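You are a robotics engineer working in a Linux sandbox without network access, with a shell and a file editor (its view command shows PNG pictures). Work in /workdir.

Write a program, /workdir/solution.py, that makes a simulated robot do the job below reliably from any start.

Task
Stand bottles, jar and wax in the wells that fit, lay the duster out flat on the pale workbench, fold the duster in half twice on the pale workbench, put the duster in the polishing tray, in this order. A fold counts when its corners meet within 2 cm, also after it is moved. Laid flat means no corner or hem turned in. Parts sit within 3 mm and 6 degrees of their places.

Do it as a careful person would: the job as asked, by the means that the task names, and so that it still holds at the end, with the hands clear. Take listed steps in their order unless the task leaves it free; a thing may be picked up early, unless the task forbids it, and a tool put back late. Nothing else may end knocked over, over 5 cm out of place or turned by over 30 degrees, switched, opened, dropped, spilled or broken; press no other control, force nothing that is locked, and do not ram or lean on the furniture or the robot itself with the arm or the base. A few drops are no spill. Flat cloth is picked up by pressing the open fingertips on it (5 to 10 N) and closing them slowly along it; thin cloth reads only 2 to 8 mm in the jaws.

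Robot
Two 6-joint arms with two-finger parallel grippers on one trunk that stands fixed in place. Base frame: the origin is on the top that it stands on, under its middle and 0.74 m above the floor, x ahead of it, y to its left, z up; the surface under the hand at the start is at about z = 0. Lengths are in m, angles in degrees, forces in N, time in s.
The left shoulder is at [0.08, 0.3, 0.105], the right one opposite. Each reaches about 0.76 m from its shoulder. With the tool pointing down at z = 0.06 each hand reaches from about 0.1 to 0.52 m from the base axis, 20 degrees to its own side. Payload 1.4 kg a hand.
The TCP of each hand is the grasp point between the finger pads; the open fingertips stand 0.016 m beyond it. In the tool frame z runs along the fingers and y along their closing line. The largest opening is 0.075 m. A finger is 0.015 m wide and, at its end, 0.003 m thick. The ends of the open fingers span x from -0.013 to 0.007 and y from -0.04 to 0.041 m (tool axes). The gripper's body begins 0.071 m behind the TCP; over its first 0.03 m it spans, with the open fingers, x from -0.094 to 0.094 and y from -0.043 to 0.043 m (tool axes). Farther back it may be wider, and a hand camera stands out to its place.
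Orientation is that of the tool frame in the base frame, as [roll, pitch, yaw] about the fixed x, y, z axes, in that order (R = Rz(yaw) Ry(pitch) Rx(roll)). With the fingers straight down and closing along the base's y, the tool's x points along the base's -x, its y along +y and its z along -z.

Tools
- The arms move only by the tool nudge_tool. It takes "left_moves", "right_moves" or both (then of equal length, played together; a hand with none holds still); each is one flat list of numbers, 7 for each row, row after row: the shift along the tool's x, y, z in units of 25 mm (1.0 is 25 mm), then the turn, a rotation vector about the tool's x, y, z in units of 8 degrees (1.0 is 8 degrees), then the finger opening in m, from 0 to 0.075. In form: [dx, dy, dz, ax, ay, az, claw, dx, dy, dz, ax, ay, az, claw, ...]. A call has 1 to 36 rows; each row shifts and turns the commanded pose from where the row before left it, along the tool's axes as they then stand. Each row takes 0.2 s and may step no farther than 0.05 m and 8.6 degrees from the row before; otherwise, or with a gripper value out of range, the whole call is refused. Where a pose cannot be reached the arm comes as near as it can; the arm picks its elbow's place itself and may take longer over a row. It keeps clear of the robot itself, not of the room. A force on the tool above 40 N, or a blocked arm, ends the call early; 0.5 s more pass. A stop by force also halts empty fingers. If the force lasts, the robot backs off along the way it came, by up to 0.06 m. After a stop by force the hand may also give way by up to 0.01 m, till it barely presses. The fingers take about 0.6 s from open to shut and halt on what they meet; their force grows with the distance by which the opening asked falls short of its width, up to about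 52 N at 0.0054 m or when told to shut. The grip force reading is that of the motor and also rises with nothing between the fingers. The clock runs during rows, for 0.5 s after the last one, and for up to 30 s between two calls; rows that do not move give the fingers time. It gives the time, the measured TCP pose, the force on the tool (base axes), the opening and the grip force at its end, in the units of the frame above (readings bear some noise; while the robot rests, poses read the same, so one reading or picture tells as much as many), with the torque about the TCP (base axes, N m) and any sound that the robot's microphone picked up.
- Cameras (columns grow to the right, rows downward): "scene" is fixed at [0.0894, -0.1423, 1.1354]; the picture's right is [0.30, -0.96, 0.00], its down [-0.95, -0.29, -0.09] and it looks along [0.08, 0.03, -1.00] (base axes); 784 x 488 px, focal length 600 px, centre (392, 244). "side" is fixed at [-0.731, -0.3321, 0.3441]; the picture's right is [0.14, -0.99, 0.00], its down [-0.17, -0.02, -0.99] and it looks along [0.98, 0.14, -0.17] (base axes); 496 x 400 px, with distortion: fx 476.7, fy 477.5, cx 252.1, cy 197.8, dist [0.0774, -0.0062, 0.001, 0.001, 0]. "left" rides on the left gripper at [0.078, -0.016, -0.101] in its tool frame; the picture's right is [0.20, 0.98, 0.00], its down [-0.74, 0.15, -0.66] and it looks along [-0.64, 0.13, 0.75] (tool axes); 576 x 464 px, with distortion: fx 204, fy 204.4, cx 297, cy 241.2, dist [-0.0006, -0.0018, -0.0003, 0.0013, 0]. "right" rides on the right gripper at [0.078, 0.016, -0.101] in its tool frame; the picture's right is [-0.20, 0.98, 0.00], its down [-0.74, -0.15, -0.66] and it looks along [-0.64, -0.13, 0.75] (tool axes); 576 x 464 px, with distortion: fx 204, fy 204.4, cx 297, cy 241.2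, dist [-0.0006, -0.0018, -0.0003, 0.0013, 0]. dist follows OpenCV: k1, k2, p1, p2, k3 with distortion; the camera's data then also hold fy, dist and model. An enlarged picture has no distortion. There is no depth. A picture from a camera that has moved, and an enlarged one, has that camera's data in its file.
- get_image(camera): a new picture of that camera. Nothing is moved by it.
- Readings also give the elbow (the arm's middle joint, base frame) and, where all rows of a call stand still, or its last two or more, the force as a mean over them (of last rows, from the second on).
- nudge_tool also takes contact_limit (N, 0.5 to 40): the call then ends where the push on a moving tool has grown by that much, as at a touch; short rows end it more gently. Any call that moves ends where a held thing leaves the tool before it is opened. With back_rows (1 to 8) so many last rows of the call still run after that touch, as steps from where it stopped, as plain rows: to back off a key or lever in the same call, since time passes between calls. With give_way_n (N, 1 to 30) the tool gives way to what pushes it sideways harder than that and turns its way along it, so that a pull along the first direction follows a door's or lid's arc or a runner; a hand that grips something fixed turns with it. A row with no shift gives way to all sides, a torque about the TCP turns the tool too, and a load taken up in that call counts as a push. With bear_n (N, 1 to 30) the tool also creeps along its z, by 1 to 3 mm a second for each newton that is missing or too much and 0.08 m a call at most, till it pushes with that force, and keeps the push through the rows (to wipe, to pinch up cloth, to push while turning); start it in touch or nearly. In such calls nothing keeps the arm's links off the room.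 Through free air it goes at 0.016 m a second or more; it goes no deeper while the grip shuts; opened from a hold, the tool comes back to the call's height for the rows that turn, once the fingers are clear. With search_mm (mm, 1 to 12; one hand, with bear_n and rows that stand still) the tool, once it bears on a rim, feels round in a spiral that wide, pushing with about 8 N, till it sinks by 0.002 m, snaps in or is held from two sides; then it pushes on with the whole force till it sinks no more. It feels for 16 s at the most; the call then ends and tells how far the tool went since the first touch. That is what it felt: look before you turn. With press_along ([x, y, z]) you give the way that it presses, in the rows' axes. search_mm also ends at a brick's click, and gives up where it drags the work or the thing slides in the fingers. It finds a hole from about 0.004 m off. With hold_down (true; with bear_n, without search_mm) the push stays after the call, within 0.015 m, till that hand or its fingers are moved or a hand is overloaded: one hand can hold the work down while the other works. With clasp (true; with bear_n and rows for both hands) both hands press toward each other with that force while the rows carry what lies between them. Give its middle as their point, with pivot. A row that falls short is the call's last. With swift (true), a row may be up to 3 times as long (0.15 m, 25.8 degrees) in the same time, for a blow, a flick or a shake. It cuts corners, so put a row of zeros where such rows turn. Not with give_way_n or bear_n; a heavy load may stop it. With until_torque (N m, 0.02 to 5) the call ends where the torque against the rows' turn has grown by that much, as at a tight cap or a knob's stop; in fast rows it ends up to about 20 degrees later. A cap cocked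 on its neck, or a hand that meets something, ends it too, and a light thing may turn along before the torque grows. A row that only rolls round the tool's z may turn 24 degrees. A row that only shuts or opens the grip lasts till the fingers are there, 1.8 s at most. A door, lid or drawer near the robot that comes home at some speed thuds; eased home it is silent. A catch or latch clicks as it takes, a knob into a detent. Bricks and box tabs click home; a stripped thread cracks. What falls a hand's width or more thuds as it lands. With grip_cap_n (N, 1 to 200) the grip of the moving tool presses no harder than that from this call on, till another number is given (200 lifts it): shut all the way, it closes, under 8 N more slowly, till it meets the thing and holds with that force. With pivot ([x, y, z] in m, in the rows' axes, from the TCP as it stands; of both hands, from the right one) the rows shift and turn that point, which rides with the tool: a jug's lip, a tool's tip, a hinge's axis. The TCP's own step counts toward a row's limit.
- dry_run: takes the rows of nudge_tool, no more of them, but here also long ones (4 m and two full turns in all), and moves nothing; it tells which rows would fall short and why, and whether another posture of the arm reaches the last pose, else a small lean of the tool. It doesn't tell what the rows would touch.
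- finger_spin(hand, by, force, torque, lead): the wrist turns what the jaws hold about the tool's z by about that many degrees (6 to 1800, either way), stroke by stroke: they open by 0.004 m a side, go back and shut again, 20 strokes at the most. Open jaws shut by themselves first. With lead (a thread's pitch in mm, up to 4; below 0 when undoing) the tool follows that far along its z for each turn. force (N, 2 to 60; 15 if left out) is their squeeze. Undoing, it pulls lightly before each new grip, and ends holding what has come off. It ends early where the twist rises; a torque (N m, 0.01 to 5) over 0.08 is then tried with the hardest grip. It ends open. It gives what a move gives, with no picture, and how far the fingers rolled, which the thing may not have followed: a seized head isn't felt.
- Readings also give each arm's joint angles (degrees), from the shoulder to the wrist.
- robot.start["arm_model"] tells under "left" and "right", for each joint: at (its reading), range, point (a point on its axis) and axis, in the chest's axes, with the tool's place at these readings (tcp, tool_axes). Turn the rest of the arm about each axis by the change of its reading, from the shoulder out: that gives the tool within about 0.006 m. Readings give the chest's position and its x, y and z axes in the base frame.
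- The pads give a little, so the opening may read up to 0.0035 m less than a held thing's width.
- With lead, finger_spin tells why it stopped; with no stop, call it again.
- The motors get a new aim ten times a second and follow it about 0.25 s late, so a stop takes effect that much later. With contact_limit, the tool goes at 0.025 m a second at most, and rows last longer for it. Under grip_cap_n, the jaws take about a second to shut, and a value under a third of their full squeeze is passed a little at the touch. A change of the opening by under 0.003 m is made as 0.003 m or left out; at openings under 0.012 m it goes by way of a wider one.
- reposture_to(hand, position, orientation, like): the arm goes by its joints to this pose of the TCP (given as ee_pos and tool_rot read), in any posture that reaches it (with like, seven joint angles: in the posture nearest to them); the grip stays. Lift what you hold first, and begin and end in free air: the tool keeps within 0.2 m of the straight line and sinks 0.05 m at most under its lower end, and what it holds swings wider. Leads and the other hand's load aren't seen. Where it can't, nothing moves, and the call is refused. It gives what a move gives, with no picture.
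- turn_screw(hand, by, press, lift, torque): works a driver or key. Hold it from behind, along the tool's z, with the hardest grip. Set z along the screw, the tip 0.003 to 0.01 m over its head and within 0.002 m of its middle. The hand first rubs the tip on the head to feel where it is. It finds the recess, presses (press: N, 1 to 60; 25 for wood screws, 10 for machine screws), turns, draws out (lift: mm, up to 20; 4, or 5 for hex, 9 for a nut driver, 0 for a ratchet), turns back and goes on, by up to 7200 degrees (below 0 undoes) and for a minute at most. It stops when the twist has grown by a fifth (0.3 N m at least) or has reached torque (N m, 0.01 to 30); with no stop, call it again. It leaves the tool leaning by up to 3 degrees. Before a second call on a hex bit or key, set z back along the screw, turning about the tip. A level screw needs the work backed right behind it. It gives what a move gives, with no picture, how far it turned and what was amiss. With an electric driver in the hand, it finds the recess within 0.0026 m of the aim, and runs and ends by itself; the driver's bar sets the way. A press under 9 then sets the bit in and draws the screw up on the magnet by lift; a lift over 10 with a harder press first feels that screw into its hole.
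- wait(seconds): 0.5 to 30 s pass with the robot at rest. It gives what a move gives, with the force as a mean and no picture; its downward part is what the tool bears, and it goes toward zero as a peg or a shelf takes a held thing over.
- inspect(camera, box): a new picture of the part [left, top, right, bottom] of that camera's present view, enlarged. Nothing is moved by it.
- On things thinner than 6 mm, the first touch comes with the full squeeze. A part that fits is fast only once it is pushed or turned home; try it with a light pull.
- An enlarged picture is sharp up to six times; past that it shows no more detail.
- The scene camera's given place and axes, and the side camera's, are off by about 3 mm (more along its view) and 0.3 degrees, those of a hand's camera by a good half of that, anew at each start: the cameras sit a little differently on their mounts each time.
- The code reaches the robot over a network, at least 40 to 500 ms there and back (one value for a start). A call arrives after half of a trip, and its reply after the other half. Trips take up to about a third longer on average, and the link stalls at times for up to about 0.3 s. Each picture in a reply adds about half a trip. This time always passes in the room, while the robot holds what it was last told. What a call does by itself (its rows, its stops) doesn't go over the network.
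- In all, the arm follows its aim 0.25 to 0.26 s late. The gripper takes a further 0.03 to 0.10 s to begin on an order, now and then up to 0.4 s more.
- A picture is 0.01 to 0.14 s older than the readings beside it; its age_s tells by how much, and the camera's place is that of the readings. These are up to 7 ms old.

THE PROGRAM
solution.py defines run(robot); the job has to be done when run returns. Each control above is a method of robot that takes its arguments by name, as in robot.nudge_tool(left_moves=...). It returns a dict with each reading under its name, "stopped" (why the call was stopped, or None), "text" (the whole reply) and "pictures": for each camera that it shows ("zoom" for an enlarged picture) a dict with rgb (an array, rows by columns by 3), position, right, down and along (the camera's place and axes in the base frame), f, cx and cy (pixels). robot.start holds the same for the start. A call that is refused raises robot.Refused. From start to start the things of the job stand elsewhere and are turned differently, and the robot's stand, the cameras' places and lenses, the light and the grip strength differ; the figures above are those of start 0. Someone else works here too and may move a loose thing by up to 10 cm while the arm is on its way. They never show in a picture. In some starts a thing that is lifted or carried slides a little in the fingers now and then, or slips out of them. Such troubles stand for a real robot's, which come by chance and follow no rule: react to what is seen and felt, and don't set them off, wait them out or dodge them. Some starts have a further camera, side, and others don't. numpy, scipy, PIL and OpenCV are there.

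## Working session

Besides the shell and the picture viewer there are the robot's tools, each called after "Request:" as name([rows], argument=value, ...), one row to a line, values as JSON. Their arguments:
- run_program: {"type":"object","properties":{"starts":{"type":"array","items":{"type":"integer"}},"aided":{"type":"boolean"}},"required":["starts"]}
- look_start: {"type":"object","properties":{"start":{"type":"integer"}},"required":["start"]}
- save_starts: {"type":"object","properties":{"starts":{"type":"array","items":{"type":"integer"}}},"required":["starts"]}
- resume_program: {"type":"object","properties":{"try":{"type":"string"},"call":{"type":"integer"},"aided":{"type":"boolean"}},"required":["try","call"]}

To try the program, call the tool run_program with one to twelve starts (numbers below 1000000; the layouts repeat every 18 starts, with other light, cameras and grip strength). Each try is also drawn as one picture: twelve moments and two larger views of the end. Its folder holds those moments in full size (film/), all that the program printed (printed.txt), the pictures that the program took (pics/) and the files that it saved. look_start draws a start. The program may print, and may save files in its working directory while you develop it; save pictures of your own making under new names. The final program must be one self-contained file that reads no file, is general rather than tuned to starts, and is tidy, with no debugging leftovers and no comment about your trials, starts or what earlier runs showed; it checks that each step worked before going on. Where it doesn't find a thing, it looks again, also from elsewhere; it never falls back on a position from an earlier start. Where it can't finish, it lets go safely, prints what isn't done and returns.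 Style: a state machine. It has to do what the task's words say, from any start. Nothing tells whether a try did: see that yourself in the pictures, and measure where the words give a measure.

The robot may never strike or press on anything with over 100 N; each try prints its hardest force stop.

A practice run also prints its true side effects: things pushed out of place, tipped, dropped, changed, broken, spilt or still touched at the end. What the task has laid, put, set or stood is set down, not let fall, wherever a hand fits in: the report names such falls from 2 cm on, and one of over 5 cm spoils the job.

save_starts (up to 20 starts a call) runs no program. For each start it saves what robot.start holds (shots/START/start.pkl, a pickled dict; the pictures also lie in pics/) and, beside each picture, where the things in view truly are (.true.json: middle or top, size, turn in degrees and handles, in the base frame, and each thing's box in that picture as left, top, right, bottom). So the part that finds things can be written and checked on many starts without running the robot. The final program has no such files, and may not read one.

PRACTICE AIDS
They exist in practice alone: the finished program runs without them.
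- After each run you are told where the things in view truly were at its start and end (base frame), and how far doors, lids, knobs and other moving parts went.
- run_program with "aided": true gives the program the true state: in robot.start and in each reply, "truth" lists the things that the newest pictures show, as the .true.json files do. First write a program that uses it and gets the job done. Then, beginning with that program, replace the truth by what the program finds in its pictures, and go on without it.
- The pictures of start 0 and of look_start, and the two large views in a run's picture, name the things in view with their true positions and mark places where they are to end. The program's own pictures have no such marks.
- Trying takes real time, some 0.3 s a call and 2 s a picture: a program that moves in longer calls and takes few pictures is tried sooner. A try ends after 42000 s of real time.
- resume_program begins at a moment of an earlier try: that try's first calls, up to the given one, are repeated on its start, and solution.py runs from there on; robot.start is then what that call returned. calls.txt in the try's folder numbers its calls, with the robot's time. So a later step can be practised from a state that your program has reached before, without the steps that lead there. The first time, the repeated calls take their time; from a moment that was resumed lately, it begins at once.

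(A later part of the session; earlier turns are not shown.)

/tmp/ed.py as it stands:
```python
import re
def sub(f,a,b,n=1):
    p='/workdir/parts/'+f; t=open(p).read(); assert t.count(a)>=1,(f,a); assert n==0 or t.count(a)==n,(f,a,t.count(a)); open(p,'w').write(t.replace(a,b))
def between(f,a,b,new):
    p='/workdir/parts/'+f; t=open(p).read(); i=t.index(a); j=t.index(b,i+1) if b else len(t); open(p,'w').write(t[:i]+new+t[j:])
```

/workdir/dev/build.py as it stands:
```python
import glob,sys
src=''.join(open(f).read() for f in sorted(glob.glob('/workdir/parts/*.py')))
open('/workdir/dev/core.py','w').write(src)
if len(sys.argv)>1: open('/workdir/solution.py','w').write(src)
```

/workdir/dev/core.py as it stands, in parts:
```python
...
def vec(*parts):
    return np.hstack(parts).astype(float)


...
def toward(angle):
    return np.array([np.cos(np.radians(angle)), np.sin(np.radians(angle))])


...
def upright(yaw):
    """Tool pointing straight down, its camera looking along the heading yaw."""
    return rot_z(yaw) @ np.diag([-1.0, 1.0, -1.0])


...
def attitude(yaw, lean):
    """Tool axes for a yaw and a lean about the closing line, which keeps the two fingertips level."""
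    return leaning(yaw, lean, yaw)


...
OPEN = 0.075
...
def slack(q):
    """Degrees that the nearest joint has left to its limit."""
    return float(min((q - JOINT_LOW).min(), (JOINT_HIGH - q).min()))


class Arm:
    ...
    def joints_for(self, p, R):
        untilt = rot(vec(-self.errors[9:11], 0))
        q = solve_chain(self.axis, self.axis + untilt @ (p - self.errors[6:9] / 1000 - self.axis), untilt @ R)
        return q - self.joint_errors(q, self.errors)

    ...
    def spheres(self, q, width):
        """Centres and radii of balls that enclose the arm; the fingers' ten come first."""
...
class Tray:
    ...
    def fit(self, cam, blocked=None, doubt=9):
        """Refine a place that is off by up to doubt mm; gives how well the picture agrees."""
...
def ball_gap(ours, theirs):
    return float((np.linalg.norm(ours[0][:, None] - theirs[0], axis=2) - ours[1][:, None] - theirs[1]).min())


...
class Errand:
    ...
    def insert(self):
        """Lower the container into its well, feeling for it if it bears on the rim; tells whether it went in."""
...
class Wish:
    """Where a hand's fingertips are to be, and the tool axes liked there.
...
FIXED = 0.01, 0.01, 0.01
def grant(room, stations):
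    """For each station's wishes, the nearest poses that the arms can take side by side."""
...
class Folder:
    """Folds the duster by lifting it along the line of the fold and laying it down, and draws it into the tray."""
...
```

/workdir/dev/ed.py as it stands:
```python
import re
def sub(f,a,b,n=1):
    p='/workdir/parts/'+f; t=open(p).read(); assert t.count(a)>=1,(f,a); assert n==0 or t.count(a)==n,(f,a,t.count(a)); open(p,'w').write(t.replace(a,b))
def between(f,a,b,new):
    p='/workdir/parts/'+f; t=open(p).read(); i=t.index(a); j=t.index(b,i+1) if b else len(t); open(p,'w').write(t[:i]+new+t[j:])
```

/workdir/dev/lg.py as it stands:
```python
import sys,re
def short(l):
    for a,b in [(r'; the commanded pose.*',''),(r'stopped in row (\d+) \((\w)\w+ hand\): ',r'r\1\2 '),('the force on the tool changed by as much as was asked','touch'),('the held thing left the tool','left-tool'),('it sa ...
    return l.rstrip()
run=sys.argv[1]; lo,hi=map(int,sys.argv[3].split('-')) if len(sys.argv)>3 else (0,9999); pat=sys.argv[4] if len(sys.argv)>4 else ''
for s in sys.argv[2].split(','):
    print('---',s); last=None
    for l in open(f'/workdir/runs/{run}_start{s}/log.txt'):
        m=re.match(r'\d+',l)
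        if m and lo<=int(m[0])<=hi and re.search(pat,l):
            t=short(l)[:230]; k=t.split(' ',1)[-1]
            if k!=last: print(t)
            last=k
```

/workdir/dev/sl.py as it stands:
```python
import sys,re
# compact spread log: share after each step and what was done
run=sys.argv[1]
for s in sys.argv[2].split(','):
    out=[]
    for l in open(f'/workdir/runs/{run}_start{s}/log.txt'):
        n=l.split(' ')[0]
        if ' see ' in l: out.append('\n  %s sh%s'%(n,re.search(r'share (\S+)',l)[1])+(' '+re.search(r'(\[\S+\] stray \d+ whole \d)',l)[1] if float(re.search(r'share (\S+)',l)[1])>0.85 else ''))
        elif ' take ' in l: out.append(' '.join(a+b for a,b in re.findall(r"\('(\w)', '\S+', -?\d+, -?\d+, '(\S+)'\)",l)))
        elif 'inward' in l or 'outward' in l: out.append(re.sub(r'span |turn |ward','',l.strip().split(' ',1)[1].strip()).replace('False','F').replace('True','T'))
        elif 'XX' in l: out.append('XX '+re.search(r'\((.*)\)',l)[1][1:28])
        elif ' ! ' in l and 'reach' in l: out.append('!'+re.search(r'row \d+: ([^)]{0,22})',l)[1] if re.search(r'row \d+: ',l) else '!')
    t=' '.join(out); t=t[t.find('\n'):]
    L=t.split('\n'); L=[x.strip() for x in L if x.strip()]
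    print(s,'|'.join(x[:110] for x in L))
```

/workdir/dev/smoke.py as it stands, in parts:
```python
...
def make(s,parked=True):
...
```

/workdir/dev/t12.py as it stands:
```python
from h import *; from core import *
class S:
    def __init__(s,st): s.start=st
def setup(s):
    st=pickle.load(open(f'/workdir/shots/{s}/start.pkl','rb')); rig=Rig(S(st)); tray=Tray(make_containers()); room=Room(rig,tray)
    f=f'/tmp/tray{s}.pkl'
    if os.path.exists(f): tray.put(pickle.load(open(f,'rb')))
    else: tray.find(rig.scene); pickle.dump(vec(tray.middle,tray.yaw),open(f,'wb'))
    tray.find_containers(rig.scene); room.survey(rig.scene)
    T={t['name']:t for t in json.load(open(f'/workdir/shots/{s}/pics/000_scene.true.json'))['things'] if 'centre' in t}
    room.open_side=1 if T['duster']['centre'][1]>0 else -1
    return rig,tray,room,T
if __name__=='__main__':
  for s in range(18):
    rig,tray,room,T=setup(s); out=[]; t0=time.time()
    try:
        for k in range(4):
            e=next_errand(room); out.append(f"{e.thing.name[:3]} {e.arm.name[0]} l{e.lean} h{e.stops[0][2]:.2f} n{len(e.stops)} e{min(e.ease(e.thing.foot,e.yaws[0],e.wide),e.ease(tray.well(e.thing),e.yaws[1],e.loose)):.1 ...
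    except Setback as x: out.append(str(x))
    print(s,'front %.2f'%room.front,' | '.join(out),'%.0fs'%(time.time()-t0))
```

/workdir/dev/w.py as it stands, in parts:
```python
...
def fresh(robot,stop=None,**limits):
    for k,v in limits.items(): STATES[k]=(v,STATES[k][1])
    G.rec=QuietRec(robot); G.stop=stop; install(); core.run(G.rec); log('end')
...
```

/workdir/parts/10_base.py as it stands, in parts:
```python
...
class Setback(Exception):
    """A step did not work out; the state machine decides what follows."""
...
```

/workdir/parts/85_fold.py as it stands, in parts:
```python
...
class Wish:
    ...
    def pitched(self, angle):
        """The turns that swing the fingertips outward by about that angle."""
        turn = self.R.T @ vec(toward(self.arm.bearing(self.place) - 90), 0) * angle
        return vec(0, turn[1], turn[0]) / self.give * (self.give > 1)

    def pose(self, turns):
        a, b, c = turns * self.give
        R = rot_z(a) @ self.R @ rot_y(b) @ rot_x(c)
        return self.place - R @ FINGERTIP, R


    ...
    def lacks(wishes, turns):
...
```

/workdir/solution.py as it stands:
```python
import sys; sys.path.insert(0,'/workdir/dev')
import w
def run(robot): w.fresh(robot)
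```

```bash
cd /workdir && cat > /tmp/b.py <<'E'
from smoke import *
job,fake=make(9); room=job.room; F=Folder(job.hands); L,R=job.rig.arms
import core
def test(x0,y,turn,z,give=(4,10,12),lean=0,w=OPEN):
    a=vec(x0+0.071,y); b=a-0.138*toward(turn)
    W=[Wish(L,vec(a,z),upright(turn),give=give),Wish(R,vec(b,0.008),attitude(turn,lean),w,FIXED)]
    try: P=grant(room,[W])[0]
    except Setback: return '-'
    q=[k.joints_for(*p) for k,p in zip((L,R),P)]
    return '%d/%d/%d'%(np.degrees(np.arccos(-P[0][1][2,2])),1000*ball_gap(L.spheres(q[0],0),R.spheres(q[1],w)),slack(q[0]))
for x0 in (0.29,0.305,0.32):
  for z in (0.025,0.035):
    print(x0,z,[test(x0,y,t,z) for y in (0.0,0.025,0.05) for t in(-4,0,4)],[test(x0,0.025,t,z,(10,10,12)) for t in(-4,0,4)],[test(x0,0.025,t,z,lean=4) for t in(-4,0,4)])
E
dev/py /tmp/b.py
```

```text
0.29 0.025 ['62/31/21', '61/31/20', '62/31/25', '63/31/17', '62/31/19', '58/31/23', '-', '58/31/21', '58/31/22'] ['52/31/27', '54/31/26', '10/31/5'] ['-', '42/31/5', '63/31/23']
0.29 0.035 ['-', '54/31/29', '56/31/29', '47/31/5', '56/29/28', '56/31/27', '-', '-', '54/31/28'] ['33/31/5', '47/31/35', '56/31/31'] ['-', '48/31/5', '57/31/25']
0.305 0.025 ['58/31/21', '28/31/5', '28/31/5', '58/31/21', '59/31/21', '58/31/22', '76/31/8', '57/31/22', '-'] ['51/31/29', '50/31/30', '10/31/5'] ['42/31/5', '-', '67/31/22']
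0.305 0.035 ['59/31/23', '54/31/30', '48/31/5', '-', '56/32/25', '55/31/28', '-', '60/32/21', '52/29/32'] ['23/31/5', '48/31/34', '48/31/35'] ['-', '-', '63/31/24']
0.32 0.025 ['-', '-', '42/31/5', '62/31/18', '60/30/20', '29/31/5', '65/31/14', '61/31/18', '-'] ['45/31/28', '45/31/35', '47/31/33'] ['-', '60/31/19', '42/31/5']
0.32 0.035 ['70/31/16', '33/31/5', '55/31/29', '54/29/27', '55/31/27', '53/30/30', '64/31/11', '56/31/25', '56/31/25'] ['49/31/9', '53/31/29', '56/31/30'] ['-', '48/31/5', '58/32/23']
```

```bash
cd /workdir && cat > /tmp/e.py <<'E'
from ed import *
between('85_fold.py','    course, last = [], []','class Folder','''    def best(wishes, firsts):
        fits = [least_squares(lambda x: vec(x - 5, 3 * lacks(wishes, x - 5)), first + 5, max_nfev=60, xtol=1e-4, ftol=1e-3)
                for first in firsts]
        return min(fits, key=lambda fit: fit.cost).x - 5

    course, turns, random = [], None, np.random.default_rng(0)
    for wishes in stations:
        if turns is not None:
            turns = best(wishes, [turns])
        if turns is None or lacks(wishes, turns).max() > 1:
            turns = best(wishes, [vec(*(wish.pitched(angle) for wish in wishes)) + random.normal(0, 1, 3 * len(wishes))
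                                  for angle in range(0, 56, 5)])
        if lacks(wishes, turns).max() > 3:
            raise Setback(f"the hands cannot get to {np.round(wishes[0].place, 2)}")
        course.append([wish.pose(own) for wish, own in zip(wishes, turns.reshape(-1, 3))])
    return course


''')
E
dev/py /tmp/e.py; python3 dev/build.py; sed -i "s|return '%d/%d/%d'%.*|return '%d,%d'%(np.degrees(np.arccos(-P[0][1][2,2])),heading(P[0][1][:,1])-90-turn)|" /tmp/b.py; time dev/py /tmp/b.py; grep grant runs/083_start9/printed.txt | head -8
```

```text
0.29 0.025 ['58,0', '57,0', '65,-20', '58,-2', '57,-2', '58,1', '61,7', '59,2', '58,1'] ['11,41', '10,39', '10,38'] ['57,0', '56,0', '63,-31']
0.29 0.035 ['55,-13', '60,1', '56,-7', '57,-10', '58,-6', '62,7', '57,-11', '57,-11', '56,-9'] ['48,-28', '47,-28', '47,-30'] ['59,-5', '56,-9', '57,-6']
0.305 0.025 ['69,-45', '57,-1', '58,5', '60,4', '59,3', '56,-1', '62,12', '65,-21', '60,8'] ['46,-27', '9,41', '10,40'] ['60,9', '62,17', '57,3']
0.305 0.035 ['57,-8', '58,-3', '54,-11', '61,0', '57,-8', '60,3', '57,-12', '57,-9', '56,-7'] ['48,-26', '46,-27', '49,-24'] ['57,-8', '56,-10', '60,3']
0.32 0.025 ['62,12', '58,2', '57,3', '62,11', '57,-1', '58,3', '61,9', '59,5', '57,0'] ['42,-34', '44,-29', '44,-26'] ['59,7', '57,3', '61,16']
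0.32 0.035 ['57,-7', '56,-13', '55,-8', '62,2', '58,-1', '56,-5', '56,-13', '56,-10', '56,-7'] ['47,-28', '47,-25', '48,-23'] ['63,-33', '56,-10', '59,2']
   grant [[0, -2, 2]] lack 0.0 3
   grant [[-4, 6, 59], [0, 0, 0]] lack 1.0 14
   grant [[-3, -2, -8], [0, 0, 0]] lack 0.0 14
   grant [[-2, 18, 24], [-1, -8, -24]] lack 0.0 14
   grant [[-1, 14, 27], [-2, -6, -25]] lack 0.0 14
   grant [[-2, 6, 28], [-2, 2, -27]] lack 0.0 14
   grant [[-2, -1, 29], [-2, 4, -25]] lack 0.0 14
   grant [[-1, -2, 30], [-1, 3, -24]] lack 0.0 3
real	1m39.277s
user	1m39.358s
sys	0m0.092s
```

```bash
cd /workdir && dev/py /tmp/a.py; dev/py dev/smoke.py es 2>&1 | tail -22 | cut -c1-90 | tr '\n' ';'; cat > solution.py <<'E'
import sys; sys.path.insert(0,'/workdir/dev')
import w
def run(robot): w.fresh(robot,spread_duster=17,fold_once=2,fold_again=2,park_tray=3)
E
```

```text
f1 ok; f2 ok; push ok; rim right 14 14; draw ok; draw ok; draw ok; 23s
f1 ok; f2 ok; push ok; rim right 14 14; draw ok; draw ok; draw ok; 21s
f1 ok; f2 ok; push ok; rim left 14 14; draw ok; draw ok; draw ok; 22s
f1 ok; f2 ok; push ok; rim left 14 14; draw ok; draw ok; draw ok; 25s
draw_in ok; f1 ok; f2 ok; push ok; rim right 14 14; draw ok; draw ok; draw ok; 22s
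037_start9/v0123_scenez.png 0.18 1.7s;037_start9/v0157_scenez.png 0.24 1.0s;037_start9/v0178_scenez.png 0.35 1.2s;038_start9/v0212_scenez.png 0.33 0.9s;038_start9/v0272_scenez.png 0.49 0.9s;039_start9/v0303_scenez.png 0.72 0.7s;039_start9/v0363_scenez.png 0.75 0.7s;040_start9/v0364_scenez.png 0.75 0.7s;040_start9/v0418_scenez.png 0.75 0.7s;040_start9/v0438_scenez.png 0.79 0.7s;040_start9/v0478_scenez.png 0.79 0.7s;040_start9/v0533_scenez.png 0.78 0.8s;040_start9/v0587_scenez.png 0.61 0.7s;040_start9/v0619_scenez.png 0.83 0.7s;040_start9/v0649_scenez.png 0.79 0.7s;
```

Request:
run_program(starts=[0,1,3,9], aided=true)

```text
start 0: the program crashed; ended at 870 s after 370 calls; force stops 0; side effects: none; picture: runs/085_start0/film.png
truly, at the start (base frame, m): polishing tray middle [0.227, -0.056, 0.014], turned 86.0 degrees; shellac bottle middle [0.216, 0.0, 0.054], turned 86.0 degrees; oil bottle middle [0.318, -0.113, 0.046], turned 86.0 degrees; pumice jar middle [0.315, -0.017, 0.034], turned 86.0 degrees; wax stick middle [0.219, -0.101, 0.044], turned 86.0 degrees; duster middle [0.281, -0.543, 0.02], its own corners [[0.243, -0.427, 0.001], [0.34, -0.489, 0.001], [0.264, -0.643, 0.001], [0.31, -0.592, 0.065]], 23% lying open; pale workbench top [0.34, -0.345, 0.0], turned 90.0 degrees; polishing tray top [0.263, -0.059, 0.006], turned 86.0 degrees; bass port middle [0.415, -0.25, -0.301], turned -90.0 degrees; tweeter middle [0.415, -0.325, -0.311], turned -90.0 degrees; woofer middle [0.415, -0.41, -0.303], turned -90.0 degrees
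truly, at the end (base frame, m): polishing tray middle [0.281, 0.136, 0.014], turned 88.0 degrees; shellac bottle middle [0.161, 0.055, 0.054], turned 72.0 degrees; oil bottle middle [0.163, 0.11, 0.046], turned 40.0 degrees; pumice jar middle [0.165, 0.17, 0.034], turned 19.0 degrees; wax stick middle [0.167, 0.23, 0.044], turned 88.0 degrees; duster middle [0.31, -0.103, 0.004], its own corners [[0.397, -0.188, 0.001], [0.397, -0.182, 0.001], [0.398, -0.167, 0.025], [0.393, -0.153, 0.002]], 27% lying open; pale workbench top [0.34, -0.345, 0.0], turned 90.0 degrees; polishing tray top [0.317, 0.135, 0.006], turned 88.0 degrees; yellow plug middle [0.115, -0.753, 0.007], turned -90.0 degrees; yellow plug middle [0.115, -0.807, 0.007], turned -90.0 degrees; yellow lead middle [0.024, -0.78, 0.003]; red plug middle [0.115, -0.861, 0.007], turned -90.0 degrees; red lead middle [0.024, -0.888, 0.003]; red plug middle [0.115, -0.915, 0.007], turned -90.0 degrees; white plug middle [0.115, -0.969, 0.007], turned -90.0 degrees; white lead middle [0.024, -0.996, 0.003]
stand_containers: the wax stick did not go into its well
Traceback (most recent call last):
  File "solution.py", line 3, in run
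    def run(robot): w.fresh(robot,spread_duster=17,fold_once=2,fold_again=2,park_tray=3)
                    ~~~~~~~^^^^^^^^^^^^^^^^^^^^^^^^^^^^^^^^^^^^^^^^^^^^^^^^^^^^^^^^^^^^^
  File "/workdir/dev/w.py", line 89, in fresh
    G.rec=QuietRec(robot); G.stop=stop; install(); core.run(G.rec); log('end')
                                                   ~~~~~~~~^^^^^^^
  File "/workdir/dev/core.py", line 2177, in run
    state = getattr(job, state)()
  File "/workdir/dev/w.py", line 82, in g
    try: return f(job)
                ~^^^^^
  File "/workdir/dev/core.py", line 2115, in bring_tray
    slide_tray(self.room, self.folder.loading_place()[0], 0.008)
    ~~~~~~~~~~^^^^^^^^^^^^^^^^^^^^^^^^^^^^^^^^^^^^^^^^^^^^^^^^^^
  File "/workdir/dev/w.py", line 34, in g
    if after: after(r,*a,**k)
              ~~~~~^^^^^^^^^^
TypeError: install.<locals>.<lambda>() takes 3 positional arguments but 4 were given

start 1: the program ran to its end; ended at 440 s after 250 calls; force stops 0; side effects: none; picture: runs/085_start1/film.png
truly, at the start (base frame, m): polishing tray middle [0.242, -0.007, 0.014], turned -164.0 degrees; shellac bottle middle [0.193, -0.037, 0.054], turned -164.0 degrees; oil bottle middle [0.263, 0.098, 0.046], turned -164.0 degrees; pumice jar middle [0.175, 0.061, 0.034], turned -164.0 degrees; wax stick middle [0.286, 0.0, 0.044], turned -164.0 degrees; duster middle [0.223, 0.576, 0.02], its own corners [[0.174, 0.469, 0.001], [0.145, 0.593, 0.001], [0.358, 0.639, 0.002], [0.277, 0.607, 0.062]], 25% lying open; pale workbench top [0.06, 0.345, 0.0], turned -90.0 degrees; polishing tray top [0.232, 0.027, 0.006], turned -164.0 degrees
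truly, at the end (base frame, m): polishing tray middle [0.242, -0.008, 0.014], turned -164.0 degrees; shellac bottle middle [0.357, -0.095, 0.054], turned -169.0 degrees; oil bottle middle [0.263, 0.098, 0.046], turned -164.0 degrees; pumice jar middle [0.244, -0.12, 0.04], turned -171.0 degrees; wax stick middle [0.286, 0.0, 0.044], turned -164.0 degrees; duster middle [0.223, 0.576, 0.02], its own corners [[0.174, 0.469, 0.001], [0.145, 0.593, 0.001], [0.358, 0.639, 0.002], [0.277, 0.607, 0.062]], 25% lying open; pale workbench top [0.06, 0.345, 0.0], turned -90.0 degrees; polishing tray top [0.232, 0.027, 0.006], turned -164.0 degrees
stand_containers: not seen standing: pumice jar
stand_containers: not seen standing: pumice jar
stand_containers: not seen standing: pumice jar
stand_containers: not seen standing: pumice jar
stand_containers: not seen standing: pumice jar
stand_containers: not seen standing: pumice jar
stand_containers: not seen standing: pumice jar
stand_containers: not seen standing: pumice jar
stand_containers: not seen standing: pumice jar
stand_containers: not seen standing: pumice jar
stand_containers: not seen standing: pumice jar
stand_containers: not seen standing: pumice jar
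stand_containers: not seen standing: pumice jar
stand_containers: not seen standing: pumice jar
Not finished: the containers are not all in their wells

start 3: the program ran to its end; ended at 1441 s after 630 calls; force stops 0; side effects: none; picture: runs/085_start3/film.png
truly, at the start (base frame, m): polishing tray middle [0.312, 0.009, 0.014], turned 23.0 degrees; shellac bottle middle [0.357, 0.044, 0.054], turned 23.0 degrees; oil bottle middle [0.304, -0.098, 0.046], turned 23.0 degrees; pumice jar middle [0.387, -0.052, 0.034], turned 23.0 degrees; wax stick middle [0.269, -0.004, 0.044], turned 23.0 degrees; duster middle [0.266, 0.511, 0.023], its own corners [[0.227, 0.405, 0.001], [0.202, 0.536, 0.005], [0.335, 0.567, 0.001], [0.239, 0.576, 0.019]], 19% lying open; pale workbench top [0.21, 0.295, 0.0], turned -90.0 degrees; polishing tray top [0.326, -0.024, 0.006], turned 23.0 degrees; yellow plug middle [0.435, 0.703, 0.007], turned 90.0 degrees
truly, at the end (base frame, m): polishing tray middle [0.291, -0.294, 0.014], turned 90.0 degrees; shellac bottle middle [0.174, -0.379, 0.054], turned 57.0 degrees; oil bottle middle [0.174, -0.323, 0.046], turned 128.0 degrees; pumice jar middle [0.174, -0.264, 0.034], turned 78.0 degrees; wax stick middle [0.174, -0.204, 0.044], turned 86.0 degrees; duster middle [0.301, 0.032, 0.003], its own corners [[0.23, 0.205, 0.001], [0.448, 0.156, 0.003], [0.451, -0.091, 0.002], [0.219, -0.134, 0.014]], 72% lying open; pale workbench top [0.21, 0.295, 0.0], turned -90.0 degrees; polishing tray top [0.327, -0.294, 0.006], turned 90.0 degrees
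spread_duster: a pinch took no cloth
spread_duster: the arms would meet
spread_duster: the arms would meet
Not finished: the duster is not laid flat, folded or put away

start 9: the program ran to its end; ended at 1378 s after 677 calls; force stops 0; side effects: none; picture: runs/085_start9/film.png
truly, at the start (base frame, m): polishing tray middle [0.243, -0.012, 0.014], turned 29.0 degrees; shellac bottle middle [0.284, 0.028, 0.054], turned 29.0 degrees; oil bottle middle [0.244, -0.119, 0.046], turned 29.0 degrees; pumice jar middle [0.323, -0.065, 0.034], turned 29.0 degrees; wax stick middle [0.201, -0.029, 0.044], turned 29.0 degrees; duster middle [0.294, 0.571, 0.017], its own corners [[0.241, 0.458, 0.001], [0.215, 0.587, 0.001], [0.411, 0.645, 0.001], [0.406, 0.59, 0.001]], 27% lying open; pale workbench top [0.16, 0.345, 0.0], turned -90.0 degrees; polishing tray top [0.26, -0.043, 0.006], turned 29.0 degrees
truly, at the end (base frame, m): polishing tray middle [0.279, -0.295, 0.014], turned 90.0 degrees; shellac bottle middle [0.162, -0.38, 0.054], turned 61.0 degrees; oil bottle middle [0.162, -0.325, 0.046], turned 78.0 degrees; pumice jar middle [0.162, -0.265, 0.034], turned 86.0 degrees; wax stick middle [0.162, -0.205, 0.044], turned 97.0 degrees; duster middle [0.307, 0.026, 0.001], its own corners [[0.128, -0.152, 0.001], [0.469, -0.14, 0.016], [0.487, 0.2, 0.001], [0.13, 0.204, 0.001]], 100% lying open; pale workbench top [0.16, 0.345, 0.0], turned -90.0 degrees; polishing tray top [0.315, -0.295, 0.006], turned 90.0 degrees
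spread_duster: a pinch took no cloth
spread_duster: the arms would meet
spread_duster: the arms would meet
Not finished: the duster is not laid flat, folded or put away
```

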